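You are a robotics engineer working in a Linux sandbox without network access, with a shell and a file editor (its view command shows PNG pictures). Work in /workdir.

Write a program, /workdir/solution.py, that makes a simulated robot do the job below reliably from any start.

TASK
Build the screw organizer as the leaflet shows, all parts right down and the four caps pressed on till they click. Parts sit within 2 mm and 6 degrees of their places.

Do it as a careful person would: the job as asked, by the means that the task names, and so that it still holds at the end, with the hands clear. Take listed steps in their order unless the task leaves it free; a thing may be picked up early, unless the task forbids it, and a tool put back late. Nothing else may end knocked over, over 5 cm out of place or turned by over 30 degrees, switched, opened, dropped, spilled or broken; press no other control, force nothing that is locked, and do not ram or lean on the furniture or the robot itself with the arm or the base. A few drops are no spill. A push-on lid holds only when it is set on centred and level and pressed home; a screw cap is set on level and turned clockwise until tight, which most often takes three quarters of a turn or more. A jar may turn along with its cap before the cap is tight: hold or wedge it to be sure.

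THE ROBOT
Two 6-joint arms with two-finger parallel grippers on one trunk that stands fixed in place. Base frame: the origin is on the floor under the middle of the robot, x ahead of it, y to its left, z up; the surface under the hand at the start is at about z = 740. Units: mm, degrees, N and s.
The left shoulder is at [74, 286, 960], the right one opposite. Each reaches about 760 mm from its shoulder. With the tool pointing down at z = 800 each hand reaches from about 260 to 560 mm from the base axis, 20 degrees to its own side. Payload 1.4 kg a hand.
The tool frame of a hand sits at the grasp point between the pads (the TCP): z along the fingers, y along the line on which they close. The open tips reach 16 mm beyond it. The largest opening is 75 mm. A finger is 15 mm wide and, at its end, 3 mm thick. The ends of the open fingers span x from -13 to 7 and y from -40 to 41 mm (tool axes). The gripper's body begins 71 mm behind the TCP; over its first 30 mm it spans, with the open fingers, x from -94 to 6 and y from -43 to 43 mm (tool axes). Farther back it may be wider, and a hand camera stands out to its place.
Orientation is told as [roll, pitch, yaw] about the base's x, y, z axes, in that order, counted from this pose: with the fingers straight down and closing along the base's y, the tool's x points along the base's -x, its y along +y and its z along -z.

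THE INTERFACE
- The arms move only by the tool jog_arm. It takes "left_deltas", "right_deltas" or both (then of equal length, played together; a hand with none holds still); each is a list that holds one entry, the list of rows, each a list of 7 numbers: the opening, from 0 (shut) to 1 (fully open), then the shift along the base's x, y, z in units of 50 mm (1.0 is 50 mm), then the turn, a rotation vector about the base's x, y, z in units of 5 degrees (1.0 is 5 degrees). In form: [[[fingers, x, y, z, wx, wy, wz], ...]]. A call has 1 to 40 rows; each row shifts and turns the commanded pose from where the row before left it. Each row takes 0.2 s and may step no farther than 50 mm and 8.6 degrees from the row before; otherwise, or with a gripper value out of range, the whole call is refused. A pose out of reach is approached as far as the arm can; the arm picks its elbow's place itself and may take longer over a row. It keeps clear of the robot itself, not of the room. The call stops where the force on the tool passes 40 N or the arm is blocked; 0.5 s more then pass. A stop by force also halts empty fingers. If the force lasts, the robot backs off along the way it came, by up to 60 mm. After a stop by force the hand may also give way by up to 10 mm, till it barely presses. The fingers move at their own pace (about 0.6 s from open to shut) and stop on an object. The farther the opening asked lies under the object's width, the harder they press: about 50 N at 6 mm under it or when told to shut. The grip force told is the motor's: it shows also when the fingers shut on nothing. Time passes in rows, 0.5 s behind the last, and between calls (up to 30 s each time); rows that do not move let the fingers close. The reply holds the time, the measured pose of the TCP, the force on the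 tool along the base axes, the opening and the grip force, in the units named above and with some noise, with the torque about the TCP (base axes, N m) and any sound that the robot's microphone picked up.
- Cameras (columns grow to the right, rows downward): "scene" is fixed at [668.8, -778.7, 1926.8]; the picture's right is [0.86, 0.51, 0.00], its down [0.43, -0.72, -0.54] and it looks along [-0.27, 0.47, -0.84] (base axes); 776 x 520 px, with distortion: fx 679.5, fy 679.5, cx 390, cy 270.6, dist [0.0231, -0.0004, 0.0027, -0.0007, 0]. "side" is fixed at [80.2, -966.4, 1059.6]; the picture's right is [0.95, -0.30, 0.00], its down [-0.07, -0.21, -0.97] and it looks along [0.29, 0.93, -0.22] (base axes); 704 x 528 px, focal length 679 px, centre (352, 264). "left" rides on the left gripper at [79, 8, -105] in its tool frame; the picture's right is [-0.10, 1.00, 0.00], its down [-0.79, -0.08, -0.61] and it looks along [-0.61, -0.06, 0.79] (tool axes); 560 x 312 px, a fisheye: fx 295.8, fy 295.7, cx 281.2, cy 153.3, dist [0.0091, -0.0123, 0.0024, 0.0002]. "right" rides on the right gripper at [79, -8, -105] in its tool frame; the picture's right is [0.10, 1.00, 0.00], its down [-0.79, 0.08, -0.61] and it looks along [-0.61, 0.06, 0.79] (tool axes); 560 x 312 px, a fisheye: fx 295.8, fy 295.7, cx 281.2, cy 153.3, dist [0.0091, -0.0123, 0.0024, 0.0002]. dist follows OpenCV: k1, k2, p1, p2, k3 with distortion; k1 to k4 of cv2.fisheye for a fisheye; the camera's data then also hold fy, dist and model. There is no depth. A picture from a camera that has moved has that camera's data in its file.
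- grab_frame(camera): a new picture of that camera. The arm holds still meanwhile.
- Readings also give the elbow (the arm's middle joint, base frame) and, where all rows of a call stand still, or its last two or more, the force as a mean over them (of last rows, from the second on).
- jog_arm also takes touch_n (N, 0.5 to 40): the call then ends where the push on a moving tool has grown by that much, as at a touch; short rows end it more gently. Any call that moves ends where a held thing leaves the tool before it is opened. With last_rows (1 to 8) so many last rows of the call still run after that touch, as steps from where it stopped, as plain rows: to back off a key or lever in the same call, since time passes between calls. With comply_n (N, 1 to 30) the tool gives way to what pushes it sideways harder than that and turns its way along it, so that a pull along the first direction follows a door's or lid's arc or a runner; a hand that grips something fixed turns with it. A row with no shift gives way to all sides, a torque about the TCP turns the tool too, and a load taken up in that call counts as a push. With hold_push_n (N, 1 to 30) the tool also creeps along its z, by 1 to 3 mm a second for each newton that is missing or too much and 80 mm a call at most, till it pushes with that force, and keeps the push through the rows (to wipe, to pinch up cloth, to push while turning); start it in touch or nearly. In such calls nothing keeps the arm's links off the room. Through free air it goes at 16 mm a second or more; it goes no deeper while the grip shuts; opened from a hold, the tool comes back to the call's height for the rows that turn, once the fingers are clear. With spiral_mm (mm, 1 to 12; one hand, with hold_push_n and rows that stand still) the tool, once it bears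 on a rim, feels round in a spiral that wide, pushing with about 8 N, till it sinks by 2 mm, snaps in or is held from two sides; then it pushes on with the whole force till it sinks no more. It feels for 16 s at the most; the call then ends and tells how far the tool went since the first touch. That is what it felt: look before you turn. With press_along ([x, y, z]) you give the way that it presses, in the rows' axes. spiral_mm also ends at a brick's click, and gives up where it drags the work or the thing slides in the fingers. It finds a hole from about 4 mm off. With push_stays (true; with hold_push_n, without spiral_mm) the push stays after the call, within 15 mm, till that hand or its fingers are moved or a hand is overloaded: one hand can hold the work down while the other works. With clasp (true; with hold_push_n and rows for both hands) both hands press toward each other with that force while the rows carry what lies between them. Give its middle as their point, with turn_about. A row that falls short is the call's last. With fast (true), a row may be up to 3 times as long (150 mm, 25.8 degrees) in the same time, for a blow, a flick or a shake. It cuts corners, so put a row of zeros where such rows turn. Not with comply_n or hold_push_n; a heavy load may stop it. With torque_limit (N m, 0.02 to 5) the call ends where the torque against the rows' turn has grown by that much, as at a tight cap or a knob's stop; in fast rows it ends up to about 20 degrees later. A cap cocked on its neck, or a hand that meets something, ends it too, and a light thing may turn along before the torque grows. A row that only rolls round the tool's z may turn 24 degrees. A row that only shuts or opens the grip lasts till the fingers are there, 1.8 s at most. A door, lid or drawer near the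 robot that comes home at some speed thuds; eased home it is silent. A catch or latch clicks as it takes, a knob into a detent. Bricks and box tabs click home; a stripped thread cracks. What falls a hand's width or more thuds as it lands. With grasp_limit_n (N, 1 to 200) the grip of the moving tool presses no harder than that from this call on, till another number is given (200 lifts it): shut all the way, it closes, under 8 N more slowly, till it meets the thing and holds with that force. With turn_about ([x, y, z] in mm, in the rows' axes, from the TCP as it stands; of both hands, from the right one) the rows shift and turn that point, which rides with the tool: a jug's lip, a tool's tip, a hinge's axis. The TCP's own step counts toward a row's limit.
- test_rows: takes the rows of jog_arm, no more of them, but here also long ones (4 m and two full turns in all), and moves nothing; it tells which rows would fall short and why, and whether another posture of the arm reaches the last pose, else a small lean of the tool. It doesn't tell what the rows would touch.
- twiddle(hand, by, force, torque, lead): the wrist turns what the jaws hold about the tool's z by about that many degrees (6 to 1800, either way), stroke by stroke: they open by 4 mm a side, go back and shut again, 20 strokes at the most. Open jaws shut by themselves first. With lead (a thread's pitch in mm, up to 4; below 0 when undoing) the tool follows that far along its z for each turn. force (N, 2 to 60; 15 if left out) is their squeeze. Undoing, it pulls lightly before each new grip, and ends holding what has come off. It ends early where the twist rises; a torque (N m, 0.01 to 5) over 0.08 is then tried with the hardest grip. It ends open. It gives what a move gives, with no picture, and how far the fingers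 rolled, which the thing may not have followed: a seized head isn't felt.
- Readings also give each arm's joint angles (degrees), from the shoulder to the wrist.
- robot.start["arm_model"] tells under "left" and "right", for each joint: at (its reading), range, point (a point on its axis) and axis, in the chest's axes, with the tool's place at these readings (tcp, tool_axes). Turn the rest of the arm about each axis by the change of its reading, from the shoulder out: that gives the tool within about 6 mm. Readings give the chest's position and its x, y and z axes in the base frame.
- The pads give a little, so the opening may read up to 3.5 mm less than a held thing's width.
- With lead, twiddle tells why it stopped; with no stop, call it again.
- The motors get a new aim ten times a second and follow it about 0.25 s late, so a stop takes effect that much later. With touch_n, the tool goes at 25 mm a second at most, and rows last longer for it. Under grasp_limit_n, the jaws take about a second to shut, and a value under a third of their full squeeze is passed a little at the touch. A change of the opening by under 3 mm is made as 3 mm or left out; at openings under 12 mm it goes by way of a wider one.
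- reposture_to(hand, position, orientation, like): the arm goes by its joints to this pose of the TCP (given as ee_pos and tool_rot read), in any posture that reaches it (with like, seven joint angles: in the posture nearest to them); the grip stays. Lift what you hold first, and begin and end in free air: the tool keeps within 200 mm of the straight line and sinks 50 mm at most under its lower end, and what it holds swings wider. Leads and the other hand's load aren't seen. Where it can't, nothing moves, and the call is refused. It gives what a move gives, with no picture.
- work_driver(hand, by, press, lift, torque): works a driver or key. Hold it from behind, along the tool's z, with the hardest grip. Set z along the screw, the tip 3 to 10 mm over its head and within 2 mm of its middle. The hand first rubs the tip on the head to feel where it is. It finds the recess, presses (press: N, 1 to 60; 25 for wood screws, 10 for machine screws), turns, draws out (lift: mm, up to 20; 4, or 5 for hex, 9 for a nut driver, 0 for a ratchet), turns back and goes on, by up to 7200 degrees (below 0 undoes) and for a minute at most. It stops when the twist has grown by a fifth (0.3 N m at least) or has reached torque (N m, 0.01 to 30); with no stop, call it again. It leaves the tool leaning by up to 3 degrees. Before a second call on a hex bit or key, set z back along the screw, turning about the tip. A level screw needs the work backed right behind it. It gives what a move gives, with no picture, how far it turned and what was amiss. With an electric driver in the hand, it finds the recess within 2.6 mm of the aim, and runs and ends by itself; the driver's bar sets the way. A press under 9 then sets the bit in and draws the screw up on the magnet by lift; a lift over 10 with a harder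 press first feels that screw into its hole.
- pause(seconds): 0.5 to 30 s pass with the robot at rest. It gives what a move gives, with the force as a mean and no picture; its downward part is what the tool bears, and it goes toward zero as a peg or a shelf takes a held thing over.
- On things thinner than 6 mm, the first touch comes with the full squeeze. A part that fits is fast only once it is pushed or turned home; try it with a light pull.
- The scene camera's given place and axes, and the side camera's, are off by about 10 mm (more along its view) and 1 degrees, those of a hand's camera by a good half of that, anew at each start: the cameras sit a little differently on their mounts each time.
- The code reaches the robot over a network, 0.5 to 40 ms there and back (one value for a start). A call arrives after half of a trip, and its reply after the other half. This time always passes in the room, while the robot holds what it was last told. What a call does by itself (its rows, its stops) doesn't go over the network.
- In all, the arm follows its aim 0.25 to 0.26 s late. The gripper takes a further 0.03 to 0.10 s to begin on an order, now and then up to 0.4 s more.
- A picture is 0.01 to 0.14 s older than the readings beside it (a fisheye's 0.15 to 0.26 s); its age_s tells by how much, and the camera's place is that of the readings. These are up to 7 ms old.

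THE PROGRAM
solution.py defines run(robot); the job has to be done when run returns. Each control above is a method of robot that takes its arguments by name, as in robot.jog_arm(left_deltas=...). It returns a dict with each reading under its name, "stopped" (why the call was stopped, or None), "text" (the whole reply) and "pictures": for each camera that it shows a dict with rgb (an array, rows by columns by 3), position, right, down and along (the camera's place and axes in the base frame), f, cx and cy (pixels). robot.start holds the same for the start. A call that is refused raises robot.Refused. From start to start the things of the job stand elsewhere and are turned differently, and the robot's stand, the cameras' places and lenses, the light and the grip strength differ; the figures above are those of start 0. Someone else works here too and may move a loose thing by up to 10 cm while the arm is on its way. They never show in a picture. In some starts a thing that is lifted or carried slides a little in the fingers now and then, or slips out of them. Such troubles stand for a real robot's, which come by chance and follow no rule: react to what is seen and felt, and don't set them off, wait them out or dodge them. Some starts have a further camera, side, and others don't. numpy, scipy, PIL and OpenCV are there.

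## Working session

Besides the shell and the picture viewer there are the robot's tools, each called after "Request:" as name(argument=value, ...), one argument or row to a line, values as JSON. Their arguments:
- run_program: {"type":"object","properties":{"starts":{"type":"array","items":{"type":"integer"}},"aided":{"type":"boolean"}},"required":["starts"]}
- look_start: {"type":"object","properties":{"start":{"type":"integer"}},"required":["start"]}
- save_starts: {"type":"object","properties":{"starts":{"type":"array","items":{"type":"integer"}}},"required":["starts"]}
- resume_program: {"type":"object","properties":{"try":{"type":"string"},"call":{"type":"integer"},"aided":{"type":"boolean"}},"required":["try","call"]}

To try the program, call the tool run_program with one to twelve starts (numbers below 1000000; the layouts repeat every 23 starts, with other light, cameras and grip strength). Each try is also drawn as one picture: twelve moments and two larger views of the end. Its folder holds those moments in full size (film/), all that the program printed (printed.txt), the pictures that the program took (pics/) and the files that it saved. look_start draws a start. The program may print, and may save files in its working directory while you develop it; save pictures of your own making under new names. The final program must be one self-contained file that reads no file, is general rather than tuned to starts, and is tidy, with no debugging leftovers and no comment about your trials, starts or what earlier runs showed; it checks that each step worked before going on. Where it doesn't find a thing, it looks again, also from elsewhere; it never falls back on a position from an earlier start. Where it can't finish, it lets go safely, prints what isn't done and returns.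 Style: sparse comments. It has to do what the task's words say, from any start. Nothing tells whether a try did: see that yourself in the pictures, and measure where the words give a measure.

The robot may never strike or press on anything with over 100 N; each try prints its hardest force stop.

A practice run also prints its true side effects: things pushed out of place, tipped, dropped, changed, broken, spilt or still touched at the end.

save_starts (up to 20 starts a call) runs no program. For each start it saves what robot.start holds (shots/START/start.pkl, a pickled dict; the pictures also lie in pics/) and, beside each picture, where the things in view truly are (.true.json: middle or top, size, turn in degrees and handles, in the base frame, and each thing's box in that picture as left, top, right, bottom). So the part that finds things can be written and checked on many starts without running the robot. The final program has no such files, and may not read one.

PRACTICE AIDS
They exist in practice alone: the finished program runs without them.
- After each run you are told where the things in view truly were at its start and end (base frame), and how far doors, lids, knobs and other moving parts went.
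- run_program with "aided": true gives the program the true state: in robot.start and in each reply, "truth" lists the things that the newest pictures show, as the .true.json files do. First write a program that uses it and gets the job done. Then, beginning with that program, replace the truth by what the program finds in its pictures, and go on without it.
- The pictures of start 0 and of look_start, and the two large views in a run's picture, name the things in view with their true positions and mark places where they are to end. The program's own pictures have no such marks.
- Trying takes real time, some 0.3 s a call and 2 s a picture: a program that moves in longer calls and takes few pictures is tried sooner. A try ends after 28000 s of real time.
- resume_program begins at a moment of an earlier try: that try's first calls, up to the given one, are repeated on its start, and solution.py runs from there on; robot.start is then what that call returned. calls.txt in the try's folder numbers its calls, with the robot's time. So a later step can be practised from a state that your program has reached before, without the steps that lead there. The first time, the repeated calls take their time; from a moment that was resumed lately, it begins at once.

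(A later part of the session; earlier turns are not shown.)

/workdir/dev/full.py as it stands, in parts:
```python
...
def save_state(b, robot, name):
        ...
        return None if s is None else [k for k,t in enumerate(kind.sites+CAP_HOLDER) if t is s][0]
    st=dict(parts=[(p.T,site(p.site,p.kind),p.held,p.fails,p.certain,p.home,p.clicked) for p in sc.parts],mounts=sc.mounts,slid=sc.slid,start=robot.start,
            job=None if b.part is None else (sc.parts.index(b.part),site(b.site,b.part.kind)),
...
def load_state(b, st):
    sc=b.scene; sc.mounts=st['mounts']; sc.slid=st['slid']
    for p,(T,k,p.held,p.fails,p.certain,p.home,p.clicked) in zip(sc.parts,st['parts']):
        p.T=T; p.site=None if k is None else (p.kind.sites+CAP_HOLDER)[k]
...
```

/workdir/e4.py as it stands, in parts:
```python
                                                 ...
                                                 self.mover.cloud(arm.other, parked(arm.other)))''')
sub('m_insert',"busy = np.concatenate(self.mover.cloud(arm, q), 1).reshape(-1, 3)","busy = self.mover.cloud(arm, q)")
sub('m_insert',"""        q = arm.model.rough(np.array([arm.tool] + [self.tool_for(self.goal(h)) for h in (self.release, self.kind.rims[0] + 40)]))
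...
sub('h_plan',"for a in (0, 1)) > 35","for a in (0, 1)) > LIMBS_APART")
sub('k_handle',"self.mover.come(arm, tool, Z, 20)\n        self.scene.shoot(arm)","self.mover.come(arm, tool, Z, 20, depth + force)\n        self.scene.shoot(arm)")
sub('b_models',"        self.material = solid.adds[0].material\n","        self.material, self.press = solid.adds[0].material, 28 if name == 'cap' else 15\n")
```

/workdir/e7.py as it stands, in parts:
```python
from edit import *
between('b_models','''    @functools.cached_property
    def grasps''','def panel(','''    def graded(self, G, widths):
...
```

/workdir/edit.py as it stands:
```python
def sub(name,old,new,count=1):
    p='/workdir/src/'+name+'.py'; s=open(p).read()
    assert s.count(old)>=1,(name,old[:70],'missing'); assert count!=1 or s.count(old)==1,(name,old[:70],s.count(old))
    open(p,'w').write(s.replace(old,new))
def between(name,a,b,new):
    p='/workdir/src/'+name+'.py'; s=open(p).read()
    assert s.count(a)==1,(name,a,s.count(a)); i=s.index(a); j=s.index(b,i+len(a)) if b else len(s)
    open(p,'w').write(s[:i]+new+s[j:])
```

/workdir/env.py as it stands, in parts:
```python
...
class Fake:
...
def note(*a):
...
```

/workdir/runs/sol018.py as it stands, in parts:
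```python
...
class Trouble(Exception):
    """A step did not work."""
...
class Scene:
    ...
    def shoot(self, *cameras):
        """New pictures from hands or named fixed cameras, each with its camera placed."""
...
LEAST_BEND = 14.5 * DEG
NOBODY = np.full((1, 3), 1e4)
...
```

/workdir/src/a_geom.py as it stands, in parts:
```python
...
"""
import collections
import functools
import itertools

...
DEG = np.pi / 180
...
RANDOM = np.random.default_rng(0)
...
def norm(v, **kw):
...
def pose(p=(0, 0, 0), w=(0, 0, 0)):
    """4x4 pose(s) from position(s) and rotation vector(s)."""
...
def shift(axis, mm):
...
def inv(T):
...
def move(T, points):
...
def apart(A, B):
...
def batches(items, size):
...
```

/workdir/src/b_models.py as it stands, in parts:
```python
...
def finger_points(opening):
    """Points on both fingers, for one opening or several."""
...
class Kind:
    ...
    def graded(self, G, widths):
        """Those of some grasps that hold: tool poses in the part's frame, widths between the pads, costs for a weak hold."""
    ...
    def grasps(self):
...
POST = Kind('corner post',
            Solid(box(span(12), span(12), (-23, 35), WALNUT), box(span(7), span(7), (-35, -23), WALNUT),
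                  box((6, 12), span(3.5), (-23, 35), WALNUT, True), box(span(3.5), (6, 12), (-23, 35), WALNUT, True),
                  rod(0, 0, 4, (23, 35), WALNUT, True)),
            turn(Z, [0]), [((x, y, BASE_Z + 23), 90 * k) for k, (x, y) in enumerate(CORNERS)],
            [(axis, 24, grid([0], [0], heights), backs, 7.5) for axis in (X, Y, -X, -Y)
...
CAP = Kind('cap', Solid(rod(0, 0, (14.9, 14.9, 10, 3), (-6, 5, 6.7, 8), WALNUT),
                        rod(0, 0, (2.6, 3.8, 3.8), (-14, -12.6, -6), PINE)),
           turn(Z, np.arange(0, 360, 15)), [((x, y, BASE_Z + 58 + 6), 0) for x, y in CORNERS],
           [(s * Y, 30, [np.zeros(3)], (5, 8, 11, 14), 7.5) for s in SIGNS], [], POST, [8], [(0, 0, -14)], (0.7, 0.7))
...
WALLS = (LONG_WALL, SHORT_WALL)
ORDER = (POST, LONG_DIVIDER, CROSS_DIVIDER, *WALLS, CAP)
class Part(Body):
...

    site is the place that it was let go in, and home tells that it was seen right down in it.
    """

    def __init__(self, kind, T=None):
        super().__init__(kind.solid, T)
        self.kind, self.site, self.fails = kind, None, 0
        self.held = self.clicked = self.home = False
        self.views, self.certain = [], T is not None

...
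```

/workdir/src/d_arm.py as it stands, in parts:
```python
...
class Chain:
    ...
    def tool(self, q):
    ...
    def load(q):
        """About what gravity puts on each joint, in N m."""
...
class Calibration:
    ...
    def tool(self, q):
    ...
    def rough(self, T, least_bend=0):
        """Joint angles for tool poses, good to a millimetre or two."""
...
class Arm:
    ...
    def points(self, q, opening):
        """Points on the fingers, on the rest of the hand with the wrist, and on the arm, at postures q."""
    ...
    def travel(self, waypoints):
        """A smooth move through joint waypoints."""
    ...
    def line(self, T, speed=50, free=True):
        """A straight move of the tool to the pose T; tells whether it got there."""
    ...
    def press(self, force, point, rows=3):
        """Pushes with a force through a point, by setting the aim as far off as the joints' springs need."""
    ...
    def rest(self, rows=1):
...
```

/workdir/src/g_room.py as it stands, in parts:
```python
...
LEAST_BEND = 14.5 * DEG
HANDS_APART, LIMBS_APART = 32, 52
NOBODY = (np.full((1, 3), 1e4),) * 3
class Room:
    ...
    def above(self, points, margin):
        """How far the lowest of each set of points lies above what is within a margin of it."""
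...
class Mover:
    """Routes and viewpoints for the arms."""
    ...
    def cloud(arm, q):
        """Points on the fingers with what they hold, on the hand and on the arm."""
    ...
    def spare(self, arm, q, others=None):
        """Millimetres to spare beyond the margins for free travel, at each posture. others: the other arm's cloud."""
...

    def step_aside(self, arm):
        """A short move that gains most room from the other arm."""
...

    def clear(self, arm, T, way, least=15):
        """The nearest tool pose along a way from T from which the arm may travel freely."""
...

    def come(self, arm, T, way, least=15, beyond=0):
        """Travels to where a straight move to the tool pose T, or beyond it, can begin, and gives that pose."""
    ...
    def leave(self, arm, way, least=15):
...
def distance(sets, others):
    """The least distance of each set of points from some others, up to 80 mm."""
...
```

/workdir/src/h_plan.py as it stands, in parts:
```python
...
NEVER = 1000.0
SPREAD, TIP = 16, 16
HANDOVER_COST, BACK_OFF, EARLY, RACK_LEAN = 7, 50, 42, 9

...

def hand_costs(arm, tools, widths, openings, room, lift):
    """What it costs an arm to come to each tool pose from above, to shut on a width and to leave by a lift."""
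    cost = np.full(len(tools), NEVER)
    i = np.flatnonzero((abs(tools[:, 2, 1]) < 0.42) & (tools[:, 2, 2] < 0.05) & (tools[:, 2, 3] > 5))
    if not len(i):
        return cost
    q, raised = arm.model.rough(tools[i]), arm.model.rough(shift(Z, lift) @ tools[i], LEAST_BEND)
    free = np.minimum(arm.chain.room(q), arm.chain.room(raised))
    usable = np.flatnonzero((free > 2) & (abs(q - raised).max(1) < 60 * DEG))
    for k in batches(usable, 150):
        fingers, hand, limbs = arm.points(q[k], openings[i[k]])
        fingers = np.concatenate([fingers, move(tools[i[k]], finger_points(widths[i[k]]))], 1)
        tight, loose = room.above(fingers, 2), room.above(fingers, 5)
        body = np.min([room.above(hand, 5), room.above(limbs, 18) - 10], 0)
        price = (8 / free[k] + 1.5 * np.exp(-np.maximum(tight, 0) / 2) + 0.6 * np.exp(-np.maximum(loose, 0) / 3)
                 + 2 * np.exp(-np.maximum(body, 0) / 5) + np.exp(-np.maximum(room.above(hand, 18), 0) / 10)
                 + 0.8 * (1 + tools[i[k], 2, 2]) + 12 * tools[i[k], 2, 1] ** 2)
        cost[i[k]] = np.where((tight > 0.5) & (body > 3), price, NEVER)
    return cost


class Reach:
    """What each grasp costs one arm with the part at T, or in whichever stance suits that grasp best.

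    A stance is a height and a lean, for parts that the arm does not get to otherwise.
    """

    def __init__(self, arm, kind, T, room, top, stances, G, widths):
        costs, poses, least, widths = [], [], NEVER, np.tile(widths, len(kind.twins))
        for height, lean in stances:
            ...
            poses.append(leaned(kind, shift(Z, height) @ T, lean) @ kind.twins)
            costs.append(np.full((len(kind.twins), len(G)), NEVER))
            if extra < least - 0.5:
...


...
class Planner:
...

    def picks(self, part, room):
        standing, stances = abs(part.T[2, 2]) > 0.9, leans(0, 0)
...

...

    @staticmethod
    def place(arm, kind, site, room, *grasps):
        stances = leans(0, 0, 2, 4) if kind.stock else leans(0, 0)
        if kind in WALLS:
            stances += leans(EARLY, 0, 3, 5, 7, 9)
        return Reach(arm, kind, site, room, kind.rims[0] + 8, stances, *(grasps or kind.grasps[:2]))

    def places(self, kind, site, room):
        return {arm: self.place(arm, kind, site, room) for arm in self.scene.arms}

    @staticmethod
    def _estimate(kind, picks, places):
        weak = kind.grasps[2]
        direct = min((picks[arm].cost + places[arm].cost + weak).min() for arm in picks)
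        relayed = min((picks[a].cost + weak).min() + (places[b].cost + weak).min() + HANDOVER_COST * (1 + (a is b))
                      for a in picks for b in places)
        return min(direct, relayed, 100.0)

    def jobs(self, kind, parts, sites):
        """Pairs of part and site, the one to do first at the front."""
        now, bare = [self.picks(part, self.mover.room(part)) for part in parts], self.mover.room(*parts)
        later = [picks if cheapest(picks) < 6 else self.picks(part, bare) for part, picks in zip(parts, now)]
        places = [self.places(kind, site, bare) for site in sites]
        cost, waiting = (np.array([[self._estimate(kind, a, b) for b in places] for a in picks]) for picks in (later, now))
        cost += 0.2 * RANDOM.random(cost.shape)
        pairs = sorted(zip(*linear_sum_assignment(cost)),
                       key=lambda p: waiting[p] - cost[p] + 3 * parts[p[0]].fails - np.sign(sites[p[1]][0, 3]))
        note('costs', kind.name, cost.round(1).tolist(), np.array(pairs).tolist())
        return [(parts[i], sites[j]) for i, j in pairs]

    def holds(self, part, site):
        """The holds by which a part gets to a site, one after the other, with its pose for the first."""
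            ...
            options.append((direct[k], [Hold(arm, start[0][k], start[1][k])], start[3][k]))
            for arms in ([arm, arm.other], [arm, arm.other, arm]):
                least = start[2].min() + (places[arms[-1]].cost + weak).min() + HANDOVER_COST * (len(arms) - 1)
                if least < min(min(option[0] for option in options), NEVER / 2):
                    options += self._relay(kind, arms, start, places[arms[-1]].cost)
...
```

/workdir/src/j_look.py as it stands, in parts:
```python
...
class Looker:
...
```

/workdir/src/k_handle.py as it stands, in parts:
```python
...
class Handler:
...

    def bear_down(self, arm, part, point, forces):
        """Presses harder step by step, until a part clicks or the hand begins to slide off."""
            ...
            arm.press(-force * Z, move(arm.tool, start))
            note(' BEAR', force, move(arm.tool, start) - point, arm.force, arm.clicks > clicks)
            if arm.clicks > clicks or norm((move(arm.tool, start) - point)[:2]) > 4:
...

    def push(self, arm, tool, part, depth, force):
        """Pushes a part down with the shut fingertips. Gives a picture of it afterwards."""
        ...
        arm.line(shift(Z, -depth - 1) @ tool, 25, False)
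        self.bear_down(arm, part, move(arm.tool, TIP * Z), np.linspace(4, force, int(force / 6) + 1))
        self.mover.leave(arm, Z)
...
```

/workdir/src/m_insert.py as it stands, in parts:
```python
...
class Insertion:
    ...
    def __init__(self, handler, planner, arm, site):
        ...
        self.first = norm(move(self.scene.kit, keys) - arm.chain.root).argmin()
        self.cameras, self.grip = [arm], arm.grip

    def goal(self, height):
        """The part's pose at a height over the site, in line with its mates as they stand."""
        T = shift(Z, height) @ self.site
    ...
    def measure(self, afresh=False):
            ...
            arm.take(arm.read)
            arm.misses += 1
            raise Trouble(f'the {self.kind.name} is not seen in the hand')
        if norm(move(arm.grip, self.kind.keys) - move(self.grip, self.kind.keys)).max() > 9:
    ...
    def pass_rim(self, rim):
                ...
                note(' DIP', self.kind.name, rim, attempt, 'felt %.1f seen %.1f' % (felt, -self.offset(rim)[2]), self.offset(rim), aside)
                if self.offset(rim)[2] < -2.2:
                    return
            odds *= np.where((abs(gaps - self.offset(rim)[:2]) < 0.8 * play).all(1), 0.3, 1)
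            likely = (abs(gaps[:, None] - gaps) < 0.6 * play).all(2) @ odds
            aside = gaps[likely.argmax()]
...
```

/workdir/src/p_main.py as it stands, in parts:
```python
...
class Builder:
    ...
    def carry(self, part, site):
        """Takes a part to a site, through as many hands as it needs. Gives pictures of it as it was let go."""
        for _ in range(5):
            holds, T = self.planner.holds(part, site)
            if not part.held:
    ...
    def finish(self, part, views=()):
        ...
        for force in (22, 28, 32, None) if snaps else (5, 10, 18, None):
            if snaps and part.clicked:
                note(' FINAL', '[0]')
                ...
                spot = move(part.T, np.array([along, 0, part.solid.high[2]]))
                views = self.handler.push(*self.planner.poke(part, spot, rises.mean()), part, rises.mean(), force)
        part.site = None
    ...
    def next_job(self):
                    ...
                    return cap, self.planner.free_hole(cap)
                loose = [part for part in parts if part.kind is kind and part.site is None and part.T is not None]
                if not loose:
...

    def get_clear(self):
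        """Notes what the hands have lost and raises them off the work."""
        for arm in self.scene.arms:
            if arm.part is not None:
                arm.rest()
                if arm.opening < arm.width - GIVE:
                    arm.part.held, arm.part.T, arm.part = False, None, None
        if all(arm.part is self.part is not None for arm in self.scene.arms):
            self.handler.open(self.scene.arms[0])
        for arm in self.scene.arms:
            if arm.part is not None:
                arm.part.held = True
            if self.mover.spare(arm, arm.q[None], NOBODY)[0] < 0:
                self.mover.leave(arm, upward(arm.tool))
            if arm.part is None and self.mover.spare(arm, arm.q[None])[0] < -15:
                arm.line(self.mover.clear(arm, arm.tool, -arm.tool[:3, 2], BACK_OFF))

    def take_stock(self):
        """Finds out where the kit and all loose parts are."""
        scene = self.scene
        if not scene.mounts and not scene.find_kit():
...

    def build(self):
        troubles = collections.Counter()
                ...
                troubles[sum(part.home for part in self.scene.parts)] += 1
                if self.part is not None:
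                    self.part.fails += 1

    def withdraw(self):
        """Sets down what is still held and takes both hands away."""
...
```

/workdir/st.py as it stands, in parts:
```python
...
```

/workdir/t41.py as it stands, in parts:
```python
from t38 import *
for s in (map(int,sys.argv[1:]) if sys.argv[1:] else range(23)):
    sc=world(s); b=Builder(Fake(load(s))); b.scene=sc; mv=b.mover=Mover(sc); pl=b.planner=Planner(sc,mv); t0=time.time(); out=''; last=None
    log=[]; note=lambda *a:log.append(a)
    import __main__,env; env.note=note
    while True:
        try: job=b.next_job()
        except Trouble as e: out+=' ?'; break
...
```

```bash
cd /workdir && cat > e8.py <<'EOF'
from edit import *
between('h_plan','def hand_costs(','class Reach:','''def hand_costs(arm, tools, widths, openings, room, lift):
    """What it costs an arm to come to each tool pose from above, to shut on a width and to leave by a lift.

    Where that can't be done, the cost is NEVER and the more the farther it is from possible.
    """
    cost = np.full(len(tools), 2 * NEVER)
    i = np.flatnonzero((abs(tools[:, 2, 1]) < 0.42) & (tools[:, 2, 2] < 0.05) & (tools[:, 2, 3] > 5))
    if not len(i):
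        return cost
    q, raised = arm.model.rough(tools[i]), arm.model.rough(shift(Z, lift) @ tools[i], LEAST_BEND)
    free = np.minimum(arm.chain.room(q), arm.chain.room(raised))
    usable = np.flatnonzero((free > 2) & (abs(q - raised).max(1) < 60 * DEG))
    for k in batches(usable, 150):
        fingers, hand, limbs = arm.points(q[k], openings[i[k]])
        fingers = np.concatenate([fingers, move(tools[i[k]], finger_points(widths[i[k]]))], 1)
        tight, loose = room.above(fingers, 2), room.above(fingers, 5)
        body = np.min([room.above(hand, 5), room.above(limbs, 18) - 10], 0)
        price = (8 / free[k] + 1.5 * np.exp(-np.maximum(tight, 0) / 2) + 0.6 * np.exp(-np.maximum(loose, 0) / 3)
                 + 2 * np.exp(-np.maximum(body, 0) / 5) + np.exp(-np.maximum(room.above(hand, 18), 0) / 10)
                 + 0.8 * (1 + tools[i[k], 2, 2]) + 12 * tools[i[k], 2, 1] ** 2)
        lack = np.maximum(0.5 - tight, 3 - body)
        cost[i[k]] = np.where(lack < 0, price, NEVER + lack)
    return cost


''')
between('h_plan','    def picks(self, part, room):','    @staticmethod\n    def place(','''    @staticmethod
    def pick(arm, part, room, *grasps):
        stances = leans(0, 0)
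        if part.kind.stock and abs(part.T[2, 2]) > 0.9:
            stances += leans(0, 3, 6, RACK_LEAN, 11, 14)
        elif part.kind is POST and abs(part.T[2, 2]) < 0.3:
            stances += leans(0, 8, 16, 24, 32, 40)
        return Reach(arm, part.kind, part.T, room, 20, stances, *(grasps or part.kind.grasps[:2]))

    def picks(self, part, room):
        return {arm: self.pick(arm, part, room) for arm in self.scene.arms}

    def enrich(self, part):
        """Breeds new grasps from the best of the usual ones, for a part that those hardly get to."""
        kind, room = part.kind, self.mover.room(part)
        if kind.stock and abs(part.T[2, 2]) > 0.9 or cheapest(self.picks(part, room)) < 2.5:
            return
        for arm in self.scene.arms:
            G, widths, weak = kind.grasps
            for step in (6, 5, 4, 3, 2, 1.5, 1, 0):
                cost = self.pick(arm, part, room, G, widths).cost + weak
                k = np.argsort(cost)[:30]
                k = k[cost[k] < (1.5 if step else 1) * NEVER]
                if not len(k) or not step:
                    break
                k, steps = np.tile(k, 16), np.repeat(np.r_[0, [step] * 15], len(k))[:, None]
                noise = RANDOM.normal(size=(len(k), 3)) * steps
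                G, widths, weak = kind.graded(G[k] @ pose(noise * [1, 0, 1], noise * Y * DEG), widths[k])
            kind.grasps = [np.concatenate([old, new[k]]) for old, new in zip(kind.grasps, (G, widths, weak))]

''')
sub('h_plan',"costs.append(np.full((len(kind.twins), len(G)), NEVER))","costs.append(np.full((len(kind.twins), len(G)), 2 * NEVER))")
sub('h_plan',"costs, poses, least, widths = [], [], NEVER, np.tile","costs, poses, least, widths = [], [], 2 * NEVER, np.tile")
EOF
PYTHONPATH=. python e8.py && cat env.py | head -30 && (timeout 550 python t85.py > t85.txt 2>&1; cat t85.txt)
```

```text
import os; os.environ['OMP_NUM_THREADS']='1'; os.environ['OPENBLAS_NUM_THREADS']='1'
import time,glob,sys
from tools import *
for f in sorted(glob.glob('/workdir/src/*.py')): exec(compile(open(f).read(),f,'exec'))
np.set_printoptions(precision=2,suppress=True,linewidth=170)
def kitc(s):
    t=truth(s); w=[o['centre'] for o in t if 'wall' in o['name'] or 'divider' in o['name']]
    C={0:(395,-120),9:(395,30),14:(395,30),17:(395,-20),2:(445,30),8:(445,30),3:(445,-70),6:(445,-70),11:(445,-20),13:(445,-20),21:(445,-120),7:(545,-220),10:(545,-220),20:(545,-220),22:(545,-120)}
    return np.array(C.get(s%23,(495,30)),float)
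def kitT(s): return pose([*kitc(s),740])
def overlay(v,B,k=2,others=[],im=None):
    if im is None: im=cv2.resize(np.clip(v.smooth*1.3,0,255).astype(np.uint8),None,fx=k,fy=k,interpolation=cv2.INTER_CUBIC)
    o=Outline(v,B,others,v.eye,2,1.5)
    t,w=o.match(np.zeros(6),0.8)
    for u,ww in zip(o.pixels,w):
        cv2.circle(im,tuple(np.round(((u+.5)*k-.5)*16).astype(int)),8,(0,255,0) if ww>.5 else (255,0,255),-1,cv2.LINE_AA,4)
    return im
def rp(f):
    p=json.load(open(f[:-4]+'.json')); p['rgb']=cv2.imread(f)[...,::-1].copy(); return p
class Fake:
    Refused=RuntimeError
    def __init__(s,start): s.start=start
class Replay:
    Refused=RuntimeError
    def __init__(s,folder,check=True):
        s.start,s.calls=load_calls(folder); s.n=0; s.t=0
    def __getattr__(s,name):
        def call(**kw):
            n,k,r=s.calls[s.n]; s.n+=1
            assert n==name,(n,name,s.n)
[('corner post', 3040), ('long divider', 1976), ('cross divider', 1842), ('long wall', 2012), ('short wall', 1852), ('cap', 384)]
4 -12  1s
4 0  1s
4 12  1s
6 -12  1s
6 0  1s
6 12  1s
7 -12  [133. 263.] c2.1 w0.2 n3 yaw0 2s
7 0  3s
7 12  [133. 263.] c2.2 w0.2 n30 yaw0 [173. 343.] c2.0 w0.5 n30 yaw0 3s
10 -12  [124. 262.] c2.4 w0.1 n8 yaw0 1s
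10 0  2s
10 12  [171. 238.] c2.3 w0.5 n30 yaw0 [124. 262.] c2.3 w0.7 n28 yaw0 2s
19 -12  1s
19 0  1s
19 12  [161. 294.]L c2.1 w0.2 n3 yaw0 1s
22 -12  [154. 174.]L c3.5 w1.2 n17 yaw0 5s
22 0  [154. 174.]L c9.4 w0.9 n30 yaw-8 6s
22 12  [154. 174.]L c9.8 w1.5 n30 yaw-8 5s
17 -12  9s
17 0  [-188.  322.]L c2.3 w0.1 n2 yaw0 4s
17 12  4s
12 -12  1s
12 0  1s
12 12  1s
15 -12  4s
15 0  4s
15 12  4s
16 -12  1s
16 0  2s
16 12  [159. 267.]L c2.6 w2.7 n31 yaw0 2s
20 -12  1s
20 0  1s
20 12  1s
```

```bash
cd /workdir && cat src/e_scene.py src/j_look.py
```

```text
# ---------------------------------------------------------------- what is where

def match_kit(view, bodies, yaws, reach):
    """Slides a drawing of the kit over the picture as laid onto the table. Gives the score and the kit's offset."""
    step, weights, start = 5, np.array([3, 2, 0.6]), view.T
    sizes = np.array([135, 435])
    best = -1, np.eye(4)
    for yaw in yaws:
        view.T = turn(Z, -yaw) @ start
        xs, ys = (np.arange(-n, n + 1, step) for n in sizes)
        material = Hits(bodies, view.eye, unit(grid(xs, ys, [20]) - view.eye)).material
        drawing = np.float32(LIT[np.where(material == UNKNOWN, TABLE, material)] * weights).reshape(len(xs), -1, 3)
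        xs, ys = (np.arange(-n, n + 1, step) for n in sizes + reach)
        pixels = view.project(grid(xs, ys, [20]))
        seen = view.shows(pixels) & (Hits(view.blockers, view.eye, unit(grid(xs, ys, [20]) - view.eye)).body < 0)
        laid = np.clip(view.tint(pixels), -1.2, 1.2) * weights
        laid, seen = np.float32(laid * seen[:, None]).reshape(len(xs), -1, 3), np.float32(seen).reshape(len(xs), -1)

        def total(a, b):
            return cv2.matchTemplate(a, np.ascontiguousarray(b), cv2.TM_CCORR)

        ones = np.ones(drawing.shape[:2], np.float32)
        n = total(seen, ones) + 1
        a = np.stack([total(np.ascontiguousarray(laid[..., c]), ones) for c in range(3)], -1)
        b = np.stack([total(seen, drawing[..., c]) for c in range(3)], -1)
        score = (total(laid, drawing) - (a * b).sum(-1) / n) / np.sqrt(
            (total((laid ** 2).sum(-1), ones) - (a * a).sum(-1) / n + 50)
            * (total(seen, (drawing ** 2).sum(-1)) - (b * b).sum(-1) / n + 50))
        i, j = np.unravel_index(score.argmax(), score.shape)
        if score[i, j] > best[0]:
            best = score[i, j], turn(Z, yaw) @ pose([i * step - reach, j * step - reach, 0])
    view.T = start
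    return best


class Trouble(Exception):
    """A step did not work."""


class Stopped(Trouble):
    """The robot cut a move short."""


class Scene:
    """The arms, the parts and the cameras, all placed in the kit's frame."""

    def __init__(self, robot):
        self.robot = robot
        self.arms = [Arm(robot, hand) for hand in ('left', 'right')]
        self.arms[0].other, self.arms[1].other = self.arms[::-1]
        self.parts = [Part(kind, T) for kind in ORDER for T in kind.stock or [None] * len(kind.sites)]
        self.mounts, self.placed_at, self.slid = {}, {}, np.eye(4)

    @property
    def kit(self):
        """The kit's pose in the robot's base frame."""
        return inv(self.arms[0].model.stand)

    def bodies(self, *but):
        return KIT + [p for p in self.parts if p.T is not None and p not in but]

    def _landmarks(self):
        """What a camera is placed by, and what may hide it."""
        loose = [p for p in self.parts if p.T is not None and not (p.home or p.kind.stock and p.certain and not p.fails)]
        return self.bodies(*loose), loose

    def _grab(self, name):
        view = View(self.robot.grab_frame(camera=name)['pictures'][name])
        view.name = name
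        return view

    def _put(self, view, T):
        view.T = T
        view.blockers = self.arms[0].bodies() + self.arms[1].bodies()

    def find_kit(self):
        """Finds the kit in the fixed cameras' pictures, and those cameras by the kit."""
        marks, _ = self._landmarks()
        for name in ('scene', 'side'):
            if name not in self.robot.start['pictures'] or name in self.mounts:
                continue
            view = self._grab(name)
            kit = self.arms[0].model.kit
            self._put(view, inv(kit) @ view.told)
            score, offset = match_kit(view, marks, range(-30, 31, 5), 80 if self.mounts else 350)
            view.T = inv(offset) @ view.T
            view.tune(marks)
            L = lever(np.zeros(3), view.eye)
            cov = L @ spread(6, (1, 1, 2.5)) @ L.T + spread((10, 10, 15), 0.05)
            if fit_camera(view, view.T, cov, marks, [], (14, 6, 3, 2), 600).quality > 0.42 and score > 0.4:
                if not self.mounts:
                    self.arms[0].model.kit = self.arms[1].model.kit = kit @ offset
                self.mounts[name] = view.T
        return bool(self.mounts)

    def follow_kit(self):
        """Looks whether the kit has slid on the table, and if so tells all places anew."""
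        (name, mount), (marks, loose) = next(iter(self.mounts.items())), self._landmarks()
        view, = self.shoot(name)
        L, ends = lever(np.zeros(3), view.eye), grid(span(115), span(415), [0])
        cov = L @ spread((4, 4, 0.05), (0.01, 0.01, 0.6)) @ L.T + spread(0.01, 0.001)
        fit = fit_camera(view, mount, cov, marks, loose, (6, 3, 2))
        if fit.quality < 0.55:
            view.T = mount
            start = inv(match_kit(view, marks, range(-15, 16, 3), 110)[1]) @ mount
            fit = max(fit, fit_camera(view, start, cov * 2, marks, loose, (10, 5, 3, 2), 300), key=lambda fit: fit.score)
        d = gap(mount @ inv(fit.T), np.eye(4)) * [1, 1, 0, 0, 0, 1]
        offset = pose(d[:3], d[3:])
        note('kit', d / np.repeat([1, DEG], 3), 'q %.2f n %d' % (fit.quality, fit.count))
        if fit.quality > 0.42 and norm(move(offset, ends) - ends).max() > 2:
            note('KIT SLID')
            self.mounts = {name: inv(offset) @ T for name, T in self.mounts.items()}
            self.slid, self.placed_at = self.slid @ offset, {}
            for part in self.parts:
                if part.T is not None and lowest(part.solid, part.T) < MAT_Z / 2:
                    part.T, part.views = inv(offset) @ part.T, []
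            for arm in self.arms:
                arm.model.slide(offset)
                arm.take(arm.read)

    def shoot(self, *cameras):
        """New pictures from hands or named fixed cameras, each with its camera placed."""
        views = [self._grab(getattr(camera, 'hand', camera)) for camera in cameras]
        for camera, view in zip(cameras, views):
            if isinstance(camera, Arm):
                self._place(camera, view)
            else:
                self._put(view, self.mounts[camera])
                view.tune(self.bodies())
        return views

    def _place(self, arm, view):
        model, (marks, loose) = arm.model, self._landmarks()
        moved = abs(arm.read - self.placed_at.get(arm, np.inf)).max() > 0.01 * DEG
        view.T = arm.tool @ model.mount()
        if moved and arm.part is None:
            self._fit_fingers(arm, view)
        T, cov, J = model.predict(lambda x: model.links(arm.q, x)[3] @ model.mount(x))
        self._put(view, T)
        view.tune(marks + loose)
        doubt = view.doubt(cov)
        starts = [(T, doubt)]
        if doubt > 10:
            starts += [(inv(match_kit(view, marks, range(-6, 7, 3), 60)[1]) @ T, 8), (T, doubt / 2)]
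        view.fit = max((fit_camera(view, T, cov, marks, loose, *stages_for(pixels), start) for start, pixels in starts),
                       key=lambda fit: fit.score)
        view.placed = view.fit.quality > 0.45 and view.fit.count > 20 * min(doubt, 10)
        if view.placed:
            view.T, view.cov = view.fit.T, view.fit.cov
            if moved:
                model.update(T, cov, J, view.fit)
            note('    cam', arm.hand, gap(view.T, T) / np.repeat([1, DEG], 3), 'q %.2f n %d' % (view.fit.quality, view.fit.count))
            self.placed_at[arm] = arm.read
            arm.take(arm.read)
            view.tune(marks + loose)
        else:
            note('    cam LOST', arm.hand, 'q %.2f n %d' % (view.fit.quality, view.fit.count))
            view.T, view.cov = T, cov

    def _fit_fingers(self, arm, view):
        """Refines the camera's place on the hand by the fingers' outline."""
        T, cov, J = arm.model.predict(lambda x: view.T @ inv(arm.model.mount(x)))
        doubt = np.sqrt(np.trace(cov[:3, :3])) * 1.5
        if doubt > 0.6 and abs(arm.opening - arm.asked) < 2:
            cov = cov + spread(0.5, 0.3)
            fit = fit_bodies(lambda T: gripper(T, min(arm.asked, 74.4), FINGER_SEEN)[:2], T, cov, [view], self.bodies(),
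                             *stages_for(doubt + 1))
            if fit.quality > 0.5:
                arm.model.update(T, cov, J, fit)


# ---------------------------------------------------------------- looking round

class Looker:
    """Takes the hand cameras to where they see what is not yet known well enough."""

    SPOTS = grid(np.arange(-190, 191, 31.6), np.arange(-420, 421, 30), [25])

    def __init__(self, scene, mover):
        self.scene, self.mover = scene, mover

    def _clear(self, arm, cameras, points):
        """For each camera pose, how well it shows each point: 0 if out of view or behind the hand."""
        lens = arm.lens
        pixels = grid(*[np.arange(4, n, 8) for n in lens.size[::-1]])[:, ::-1]
        lens.T = shift(Z, 1000) @ arm.model.mount()
        mask = Hits(gripper(shift(Z, 1000), arm.opening, FINGER_SEEN), lens.eye, lens.rays(pixels)).body < 0
        mask = cv2.erode(np.float32(mask).reshape(-1, len(range(4, lens.size[0], 8))), np.ones((3, 3)))
        pixels = lens.project(points, cameras)
        sharp = np.minimum(300 / norm(points - cameras[:, None, :3, 3]), 1.1) ** 2
        return sample(mask, pixels / 8 - 0.5) * lens.shows(pixels, 15) * sharp

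    def _shown(self, arm, cameras):
        shown = self._clear(arm, cameras, self.SPOTS)
        for row, eye in zip(shown, cameras[:, :3, 3]):
            row *= Hits(self.scene.bodies(), eye, unit(self.SPOTS - eye)).depth > norm(self.SPOTS - eye) - 15
        return shown

    def sweep(self, arm, need, count):
        """Pictures that cover the arm's side of the table; need tells how much each spot still wants one."""
        views, own = [], np.clip(self.SPOTS[:, 1] * arm.side / 100 + 0.8, 0.1, 1)
        for _ in range(count):
            want = need * own
            options = [self.mover.vantages(arm, self.SPOTS[k], (230, 400), (40, 90), lambda q, cameras: RANDOM.random(len(q)), 10)
                       for k in RANDOM.choice(len(want), 5, p=want ** 2 / (want @ want))]
            q, cameras = (np.concatenate(column) for column in zip(*options))
            if not len(q):
                continue
            shown = self._shown(arm, cameras)
            kit = self._clear(arm, cameras, grid((-100, 0, 100), np.arange(-350, 351, 70), [20])).sum(1)
            k = np.argmax(shown @ want * np.minimum(kit / 8, 1) / (4 + norm(q - arm.q)))
            self.mover.go(arm, q[k])
            view, = self.scene.shoot(arm)
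            note('sweep', arm.hand, q[k] / DEG, 'err', (arm.q - q[k]) / DEG, 'q %.2f n %d' % (view.fit.quality, view.fit.count), view.placed)
            if view.placed:
                views.append(view)
                need *= 1 - 0.6 * shown[k]
                arm.asked = 0
        return views

    def find_missing(self, count=4):
        """Sweeps the table, most of all beside the kit, until every part is found."""
        scene, views, need = self.scene, [], np.where(abs(self.SPOTS[:, 0]) > 115, 1, 0.6)
        for _ in range(4):
            for arm in scene.arms:
                if arm.part is None:
                    views += self.sweep(arm, need, count)
                    self.mover.park(arm)
            views += scene.shoot(*scene.mounts)
            for material in (WALNUT, CHERRY, PINE):
                missing = [part for part in scene.parts if part.T is None and part.kind.material == material]
                if missing:
                    search(scene, views, missing, self.mover.room())
            for part in scene.parts:
                if part.T is not None and not part.certain:
                    self.inspect(part)
            if all(part.T is not None for part in scene.parts):
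                return
            count = 2

    def close_up(self, part, earlier):
        """A picture of a part from nearby and from a new side, by whichever free hand gets the better one."""
        spot, options = move(part.T, part.solid.centre), []
        points = move(part.T, part.solid.patches(30)[0])
        sides = unit(np.array([view.eye for view in earlier if view.fisheye] + [spot + Z]) - spot)

        def cost(q, cameras):
            to = cameras[:, :3, 3] - spot
            return norm(to) / 120 + 2 * (unit(to) @ sides.T).max(1) ** 3

        for arm in self.scene.arms:
            if arm.part is None:
                q, cameras = self.mover.vantages(arm, spot, (170 + part.solid.radius / 2, 380), (25, 75), cost, 25,
                                                 self.mover.cloud(arm.other, parked(arm.other)))
                for posture, price, eye in zip(q, cost(q, cameras), cameras[:, :3, 3]):
                    hits = Hits(self.scene.bodies(part), eye, unit(points - eye))
                    options.append((price + 4 * np.mean(hits.depth < norm(points - eye) - 2), arm, posture))
        if not options:
            return []
        _, arm, posture = min(options, key=lambda option: option[0])
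        self.mover.go(arm, posture)
        return [view for view in self.scene.shoot(arm) if view.placed]

    def inspect(self, part):
        """Looks closer until it is clear how a part lies; forgets it if it is not there."""
        fresh = []
        for _ in range(4):
            fresh += self.close_up(part, fresh + part.views[:1])
            if not fresh:
                continue
            views, kind = seeing(fresh + part.views, part.kind, part.T), part.kind
            others = self.scene.bodies(*[p for p in self.scene.parts if not (p.certain or p.held) or p is part])
            evidence = Evidence(views, others, kind.material)
            T, _ = climb(lambda poses: evidence.over(kind.solid, poses), guesses(kind, part.T[:3, 3], 8), 4, 12)
            fit = max((identify(kind, U, views, others, self.mover.room(part)) for U in (part.T, T)), key=lambda fit: fit.score)
            part.settle(fit, views)
            note('inspect', kind.name, fit.T[:3, 3], 'q %.2f n %d lead %.0f' % (fit.quality, fit.count, fit.lead))
            if part.certain:
                return
        if not fresh or fit.quality < (0.4 if part.kind.stock else max(0.6 - 0.07 * part.fails, 0.4)):
            part.T = None
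            part.fails += 1
```

```bash
cd /workdir && cat > e9.py <<'EOF'
from edit import *
sub('a_geom',"import collections\n","import collections\nimport contextlib\n")
sub('b_models',"""    site is the place that it was let go in, and home tells that it was seen right down in it.
""","""    site is the place that it was let go in, and home tells that it was found right down in it.
    clicks_before counts the clicks that had been heard when it was brought there.
""")
sub('b_models',"""        self.kind, self.site, self.fails = kind, None, 0
        self.held = self.clicked = self.home = False
""","""        self.kind, self.site, self.fails, self.clicks_before = kind, None, 0, 0
        self.held = self.home = False
""")
sub('e_scene',"""    def bodies(self, *but):
""","""    @property
    def clicks(self):
        return sum(arm.clicks for arm in self.arms)

    @property
    def loose(self):
        return [p for p in self.parts if p.T is not None and p.site is None and not p.held]

    def bodies(self, *but):
""")
sub('k_handle',"""    def bear_down(self, arm, part, point, forces):""","""    def bear_down(self, arm, point, forces):""")
between('k_handle',"            note(' BEAR', force","    def push(","""            moved = move(arm.tool, start) - point
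            note(' BEAR', force, moved, arm.force, arm.clicks > clicks)
            if arm.clicks > clicks or norm(moved[:2]) > 4 + abs(moved[2]) / 2:
                break
        arm.rest(3)

""")
sub('k_handle',"def push(self, arm, tool, part, depth, force):","def push(self, arm, tool, depth, force):")
sub('k_handle',"self.bear_down(arm, part, move(","self.bear_down(arm, move(")
sub('p_main',"rises.mean()), part, rises.mean(), force)","rises.mean()), rises.mean(), force)")
sub('p_main',"if snaps and part.clicked:","if snaps and self.scene.clicks > part.clicks_before:")
sub('m_insert',"""        self.cameras, self.grip = [arm], arm.grip
""","""        self.cameras, self.grip, self.entered = [arm], arm.grip, np.zeros(len(keys), bool)
""")
between('m_insert','''        """The part's pose at a height over the site''',"            swing =",'''        """The part's pose at a height over the site, in line with its mates; those it has entered it draws upright."""
        T = shift(Z, height) @ self.site
        if self.mates:
            keys, limit = move(T, self.kind.keys), np.where(self.entered, self.kind.mate.play.max(), 4)[:, None]
            off = np.array([move(mate.T @ inv(mate.site), key) for mate, key in zip(self.mates, keys)]) - keys
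            wanted = keys + np.clip(off, -limit, limit)
''')
sub('m_insert',"""                if self.offset(rim)[2] < -2.2:
                    return
""","""                if self.offset(rim)[2] < -2.2:
                    self.entered |= self.crossing(rim)[1]
                    return
""")
between('m_insert',"""        arm.misses += 1
        for mate in self.mates:""",None,'''        self.give_up('does not go in')

    def give_up(self, reason):
        self.arm.misses += 1
        for mate in self.mates:
            mate.home = False
        raise Trouble(f'the {self.kind.name} {reason}')

    def lower(self, height):
        self.arm.line(self.tool_for(self.goal(height)), 25, False)

    def seat(self):
        """Lowers the part and presses it home, unless the hand has no room to go that far."""
        arm = self.arm
        if self.kind in WALLS:
            for _ in range(3):
                self.lower(EARLY)
                self.measure()
                note(' LOWER seen %.1f' % self.height())
                if self.height() < EARLY + 4:
                    break
            else:
                self.give_up('jams between the posts')
        if self.release:
            return
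        self.lower(-1.5)
        if self.kind is CAP and self.mates:
            self.handler.bear_down(arm, self.part.T[:3, 3], (6, 13, 19, 24, 28))
            return
        for force in (4, 9, 15):
            if self.height() > 3:
                self.lower(-1.5)
            arm.press(-force * Z, arm.tool[:3, 3])
            felt, f = self.height(), arm.force
            self.measure()
            note(' PRESS', force, 'felt %.1f seen %.1f' % (felt, self.height()), f, False)
            if self.height() < 0.8:
                break
        arm.rest(3)
        if self.height() > 8:
            self.give_up('jams on its way down')

    def run(self):
        arm, part = self.arm, self.part
        part.clicks_before = self.scene.clicks
        self.mover.come(arm, self.tool_for(self.crossing(0)[0]), Z, 12)
        for rim in range(len(self.kind.rims)):
            if not rim or self.kind in WALLS:
                self.post_watcher(rim)
                self.measure(True)
            self.pass_rim(rim)
        self.seat()
        part.site = self.site
        self.handler.open(arm)
        self.mover.leave(arm, upward(arm.tool))
        return self.scene.shoot(*self.cameras)
''')
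between('g_room',"    def step_aside(self, arm):","    def clear(",'''    def separate(self, arm):
        """Takes an empty hand a little away from the other arm, if it is too near to it."""
        others = self.cloud(arm.other, arm.other.q)
        if distance(self.cloud(arm, arm.q[None])[0], others[0])[0] < 20:
            arm.line(self.clear(arm, arm.tool, -arm.tool[:3, 2], BACK_OFF))
        elif between(self.cloud(arm, arm.q[None]), others)[0] < -8:
            q = arm.q + RANDOM.normal(size=(150, 6)) * 3 * DEG * np.linspace(0, 1, 150)[:, None]
            own = self.spare(arm, q, NOBODY)
            q = q[(own >= min(own[0], 0)) & (arm.chain.room(q) >= min(arm.chain.room(arm.q), 2))]
            arm.travel([q[between(self.cloud(arm, q), others).argmax()]])

''')
sub('g_room',"HANDS_APART, LIMBS_APART = 32, 52","HANDS_APART, LIMBS_APART, BACK_OFF = 32, 52, 50")
sub('h_plan',"HANDOVER_COST, BACK_OFF, EARLY, RACK_LEAN = 7, 50, 42, 9","HANDOVER_COST, EARLY, RACK_LEAN = 7, 42, 9")
between('p_main',"    def get_clear(self):","    def take_stock(",'''    def get_clear(self):
        """Notes what the hands have lost and raises them off the work."""
        arms = self.scene.arms
        for arm in arms:
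            if arm.part is not None:
                with contextlib.suppress(Stopped):
                    arm.rest()
                if arm.opening < arm.width - GIVE:
                    arm.part.held, arm.part.T, arm.part = False, None, None
        if arms[0].part is arms[1].part is not None:
            self.handler.open(arms[0])
        for arm in sorted(arms, key=lambda arm: arm.part is not None):
            if arm.part is None:
                self.mover.separate(arm)
            else:
                arm.part.held = True
            if self.mover.spare(arm, arm.q[None], NOBODY)[0] < 0:
                self.mover.leave(arm, upward(arm.tool))

''')
between('p_main',"""        for part in scene.parts:
            if part.T is not None and not part.certain and not part.held""","    def build(",'''        for part in scene.loose:
            if not part.certain:
                part.views = []
                self.looker.inspect(part)
        if any(part.T is None for part in scene.parts):
            self.looker.find_missing()
        for part in scene.loose:
            self.planner.enrich(part)

    def blame(self):
        """After a step has failed: the part in work counts it, and loose ones near a hand may have been moved."""
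        if self.part is not None:
            self.part.fails += 1
        for part in self.scene.loose:
            if not part.kind.stock and any(apart(arm.tool, part.T)[0] < 90 for arm in self.scene.arms):
                part.certain = False

''')
sub('p_main',"""                if self.part is not None:
                    self.part.fails += 1

    def withdraw""","""                self.blame()

    def withdraw""")
sub('p_main',"[part for part in parts if part.kind is kind and part.site is None and part.T is not None]","[part for part in self.scene.loose if part.kind is kind]")
EOF
PYTHONPATH=. python e9.py && sed -i 's/p.home,p.clicked) for p in sc.parts/p.home,p.clicks_before) for p in sc.parts/; s/p.home,p.clicked) in zip/p.home,p.clicks_before) in zip/' dev/full.py && grep -n "clicked" -r src dev st.py; python - <<'EOF'
import re
s=open('/workdir/t41.py').read()
s=s.replace("    while True:\n","    for p in sc.loose: pl.enrich(p)\n    while True:\n",1).replace("for s in (map","G0=[k.grasps for k in ORDER]\nfor s in (map",1).replace("    sc=world(s);","    for k,g in zip(ORDER,G0): k.grasps=g\n    sc=world(s);",1)
open('/workdir/t41.py','w').write(s)
EOF
(python t41.py 22 7 10 20 17 15 19 0 > t41a.txt 2>&1 &) ; (python t41.py 1 13 6 21 9 2 3 4 > t41b.txt 2>&1 &) ; sleep 420; cat t41a.txt t41b.txt
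```

```text
22  | lrl18 lr19/8 l1 r0 | r2 r11/9 | r1 r2 | lr30/9 lr9 | r3 l3 | r5 r3 r2 r2 50s
7  | rlr22H | X[173. 343.] lrl20 r1 r0 | r2 r12/9 | r1 r2 | lr22 lr23/11 | r1 r2 | r4 r4 r2 r2 57s
10  | r2H | r3 r1 r4 r0 | r13/9 r2 | r1 r2 | lr36/11 lr9 | r1 r2 | r4 r3 r2 r2 51s
20  | rlr21H | r2 r3 r1 r0 | r2 r12/9 | r2 r1 | lr36/11 lr9 | r1 r2 | r2 r3 r2 r2 52s
17  | l1 lr13 l1 lr12 | r1 r1 | r1 r1 | l1 l1 | l2 l1 | rl10 r2 r2 r2 60s
15  | l3 l1 l2 rl21/8 | r2 r4 | r2 r2 | l5 l4 | l2 l1 | l2 r4 r2 rl15 58s
19  | l1 lrl18 l2 l1 | r2 r4 | r2 r2 | l5 l4 | l2 l1 | rl10 r4 r4 r2 52s
1  | l2 l2 l0 l1 | r4/3 r1 | r2 r2 | l5 l4 | l2 l1 | rl11 r3 r5 r2 48s
13  | r1 l1 l1 l1 | r1 r1 | r1 r1 | l2 l1 | l1 l2 | r2 l3 r2 rl11 43s
6  | r3H | lr10 lr9 r1 lr9 | r1 r1 | r1 r1 | l5 l1 | r2 l1 | r3 r2 r2 r1 82s
21  | r1 l2 l2 l1 | r1 r1 | r1 r1 | r4 l1 | r1 l1 | r4 r3 r2 r1 49s
9  | l1 l1 l0 l1 | r1 r1 | r1 r1 | l1 l1 | l1 l1 | r2 l3 r2 r2 51s
2  | lr10 l1 l1 l0 | r1 r1 | r2 r1 | l1 l1 | l1 l1 | l2 r2 r2 r4 51s
3  | l1 r2 r2 r1 | r1 r1 | r1 r1 | l5 l1 | l1 r2 | r2 r4 r2 r2 48s
```

```bash
cd /workdir && cat t41a.txt t41b.txt | tail -4; cat > t87.py <<'EOF'
from t38 import *
import env
s=7
sc=world(s); b=Builder(Fake(load(s))); b.scene=sc; mv=b.mover=Mover(sc); pl=b.planner=Planner(sc,mv)
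env.note=note=print
for p in sc.loose: pl.enrich(p)
posts=[p for p in sc.parts if p.kind is POST]
for p in posts:
    for room in (mv.room(p),mv.room(*posts)):
        pk=pl.picks(p,room); print(p.T[:3,3],[(a.hand,r.cost.min().round(1),(r.cost<NEVER).sum()) for a,r in pk.items()])
jobs=pl.jobs(POST,posts,POST.sites)
for p,site in jobs:
    print(p.T[:3,3],site[:3,3])
    try: pl.holds(p,site)
    except Trouble as e: print(e)
EOF
python t87.py
```

```text
9  | l1 l1 l0 l1 | r1 r1 | r1 r1 | l1 l1 | l1 l1 | r2 l3 r2 r2 51s
2  | lr10 l1 l1 l0 | r1 r1 | r2 r1 | l1 l1 | l1 l1 | l2 r2 r2 r4 51s
3  | l1 r2 r2 r1 | r1 r1 | r1 r1 | l5 l1 | l1 r2 | r2 r4 r2 r2 48s
4  | lr10 l1 l2 l0 | r2 r4 | r2 r2 | l5 l4 | l1 l2 | r4 l3 r3 r2 48s
[133. 263.  35.] [('left', np.float64(1.6), np.int64(31)), ('right', np.float64(1032.7), np.int64(0))]
[133. 263.  35.] [('left', np.float64(1.6), np.int64(31)), ('right', np.float64(1032.7), np.int64(0))]
[173. 343.  35.] [('left', np.float64(1.9), np.int64(30)), ('right', np.float64(2000.0), np.int64(0))]
[173. 343.  35.] [('left', np.float64(1.9), np.int64(30)), ('right', np.float64(2000.0), np.int64(0))]
[-169.  -97.   35.] [('left', np.float64(1.1), np.int64(8)), ('right', np.float64(0.2), np.int64(314))]
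[-169.  -97.   35.] [('left', np.float64(1.0), np.int64(19)), ('right', np.float64(0.2), np.int64(483))]
[-134.  -50.   35.] [('left', np.float64(0.8), np.int64(29)), ('right', np.float64(0.2), np.int64(340))]
[-134.  -50.   35.] [('left', np.float64(0.8), np.int64(29)), ('right', np.float64(0.2), np.int64(356))]
costs corner post [[9.6, 9.6, 9.9, 9.6], [9.7, 10.0, 10.1, 9.8], [0.5, 2.0, 1.1, 0.7], [0.7, 8.6, 8.5, 0.7]] [[1, 2], [0, 1], [3, 3], [2, 0]]
[173. 343.  35.] [ 70. 100.  50.]
holds corner post 20.7 [('left', [23.0, 0.0, 24.0], [-0.78, 0.0, -0.63]), ('right', [0.0, 0.0, -15.0], [0.99, 0.0, 0.13]), ('left', [11.0, 0.0, 37.0], [-0.92, 0.0, -0.38])]
[133. 263.  35.] [  70. -100.   50.]
no grasp takes the corner post to its place
[-134.  -50.   35.] [-70. 100.  50.]
holds corner post 0.6 [('right', [0.0, -2.0, 15.0], [0.0, 0.26, -0.97])]
[-169.  -97.   35.] [ -70. -100.   50.]
holds corner post 0.5 [('right', [0.0, 0.0, 20.0], [0.0, 0.0, -1.0])]
```

```bash
cd /workdir && cat > e10.py <<'EOF'
from edit import *
between('h_plan',"""        for arm in self.scene.arms:
            G, widths, weak = kind.grasps
            for step""","    @staticmethod\n    def place(",'''        for arm in self.scene.arms:
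            G, widths, weak = kind.grasps
            cost = self.pick(arm, part, room, G, widths).cost + weak
            for step in (8, 6, 5, 4, 3, 2, 1.5, 1):
                k = np.argsort(cost)[:30]
                if cost[k[0]] > 1.5 * NEVER:
                    break
                noise = RANDOM.normal(size=(16 * len(k), 3)) * np.repeat([0] + [step] * 15, len(k))[:, None]
                k = np.tile(k, 16)
                G, widths, weak = brood = kind.graded(G[k] @ pose(noise * [1, 0, 1], noise * Y * DEG), widths[k])
                cost = self.pick(arm, part, room, G, widths).cost + weak
                k = RANDOM.permutation(np.flatnonzero(cost < min(cost.min() + 2, NEVER)))[:20]
                kind.grasps = [np.concatenate([old, new[k]]) for old, new in zip(kind.grasps, brood)]

''')
sub('h_plan',"""            for arms in ([arm, arm.other], [arm, arm.other, arm]):
""","""            for count in (2, 3, 4):
                arms = ([arm, arm.other] * 2)[:count]
""")
sub('h_plan',"HANDOVER_COST * (len(arms) - 1)\n","HANDOVER_COST * (count - 1)\n")
sub('p_main',"""        for _ in range(5):
            holds, T""","""        for _ in range(7):
            holds, T""")
EOF
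PYTHONPATH=. python e10.py && pkill -f t41.py; python t87.py; (python t41.py 22 7 10 20 > t41a.txt 2>&1 &) ; python t41.py 19 16 12 17 > t41b.txt 2>&1; cat t41a.txt t41b.txt
```

```text
[133. 263.  35.] [('left', np.float64(1.6), np.int64(153)), ('right', np.float64(1032.7), np.int64(0))]
[133. 263.  35.] [('left', np.float64(1.6), np.int64(153)), ('right', np.float64(1032.7), np.int64(0))]
[173. 343.  35.] [('left', np.float64(1.8), np.int64(126)), ('right', np.float64(2000.0), np.int64(0))]
[173. 343.  35.] [('left', np.float64(1.8), np.int64(126)), ('right', np.float64(2000.0), np.int64(0))]
[-169.  -97.   35.] [('left', np.float64(1.1), np.int64(8)), ('right', np.float64(0.2), np.int64(410))]
[-169.  -97.   35.] [('left', np.float64(1.0), np.int64(19)), ('right', np.float64(0.2), np.int64(579))]
[-134.  -50.   35.] [('left', np.float64(0.8), np.int64(29)), ('right', np.float64(0.2), np.int64(340))]
[-134.  -50.   35.] [('left', np.float64(0.8), np.int64(29)), ('right', np.float64(0.2), np.int64(356))]
costs corner post [[9.7, 9.9, 9.8, 9.7], [9.8, 10.0, 10.2, 9.8], [0.6, 2.0, 1.3, 0.6], [0.7, 8.6, 8.6, 0.8]] [[1, 1], [0, 2], [3, 0], [2, 3]]
[173. 343.  35.] [  70. -100.   50.]
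no grasp takes the corner post to its place
[133. 263.  35.] [ 70. 100.  50.]
holds corner post 20.5 [('left', [0.0, -7.0, 28.0], [0.0, -0.83, -0.56]), ('right', [0.0, 0.0, -4.0], [0.0, 0.87, 0.5]), ('left', [11.0, 0.0, 37.0], [-0.92, 0.0, -0.38])]
[-134.  -50.   35.] [ -70. -100.   50.]
holds corner post 0.5 [('right', [-2.0, 0.0, 15.0], [0.26, 0.0, -0.97])]
[-169.  -97.   35.] [-70. 100.  50.]
holds corner post 0.6 [('right', [0.0, 0.0, 20.0], [-0.26, 0.0, -0.97])]
22  | r1 lrl18 l1 lr14 | r2 r11/9 | r1 r1 | lr30/9 lr9 | l3 r3 | r3 r5 r2 r2 52s
7  | rlr22H | lrl20 X[173. 343.] r1 r0 | r13/9 r2 | r2 r1 | lr36/11 lr9 | r1 r2 | r4 r4 r2 r2 71s
10  | r2H | r3 r1 r0 r4 | r2 r12/9 | r2 r1 | lr22 lr23/11 | r2 r1 | r4 r3 r2 r2 45s
19  | lrl18 l1 l1 l1 | r2 r4 | r2 r2 | l5 l4 | l1 l2 | r4 rl10 r2 r4 57s
16  | lr14 l1 l1 l1 | r2 r4 | r2 r2 | l5 l4 | l2 l1 | l2 r4 r4 r2 47s
12  | r4H | l1 l3 l1 l2 | r4/3 r1 | r2 r2 | l5 l4 | l2 l1 | l4 r4 r2 l2 48s
17  | lr13 l1 l1 lr12 | r1 r1 | r1 r1 | l1 l1 | l1 l2 | rl11 r2 r2 r2 47s
```

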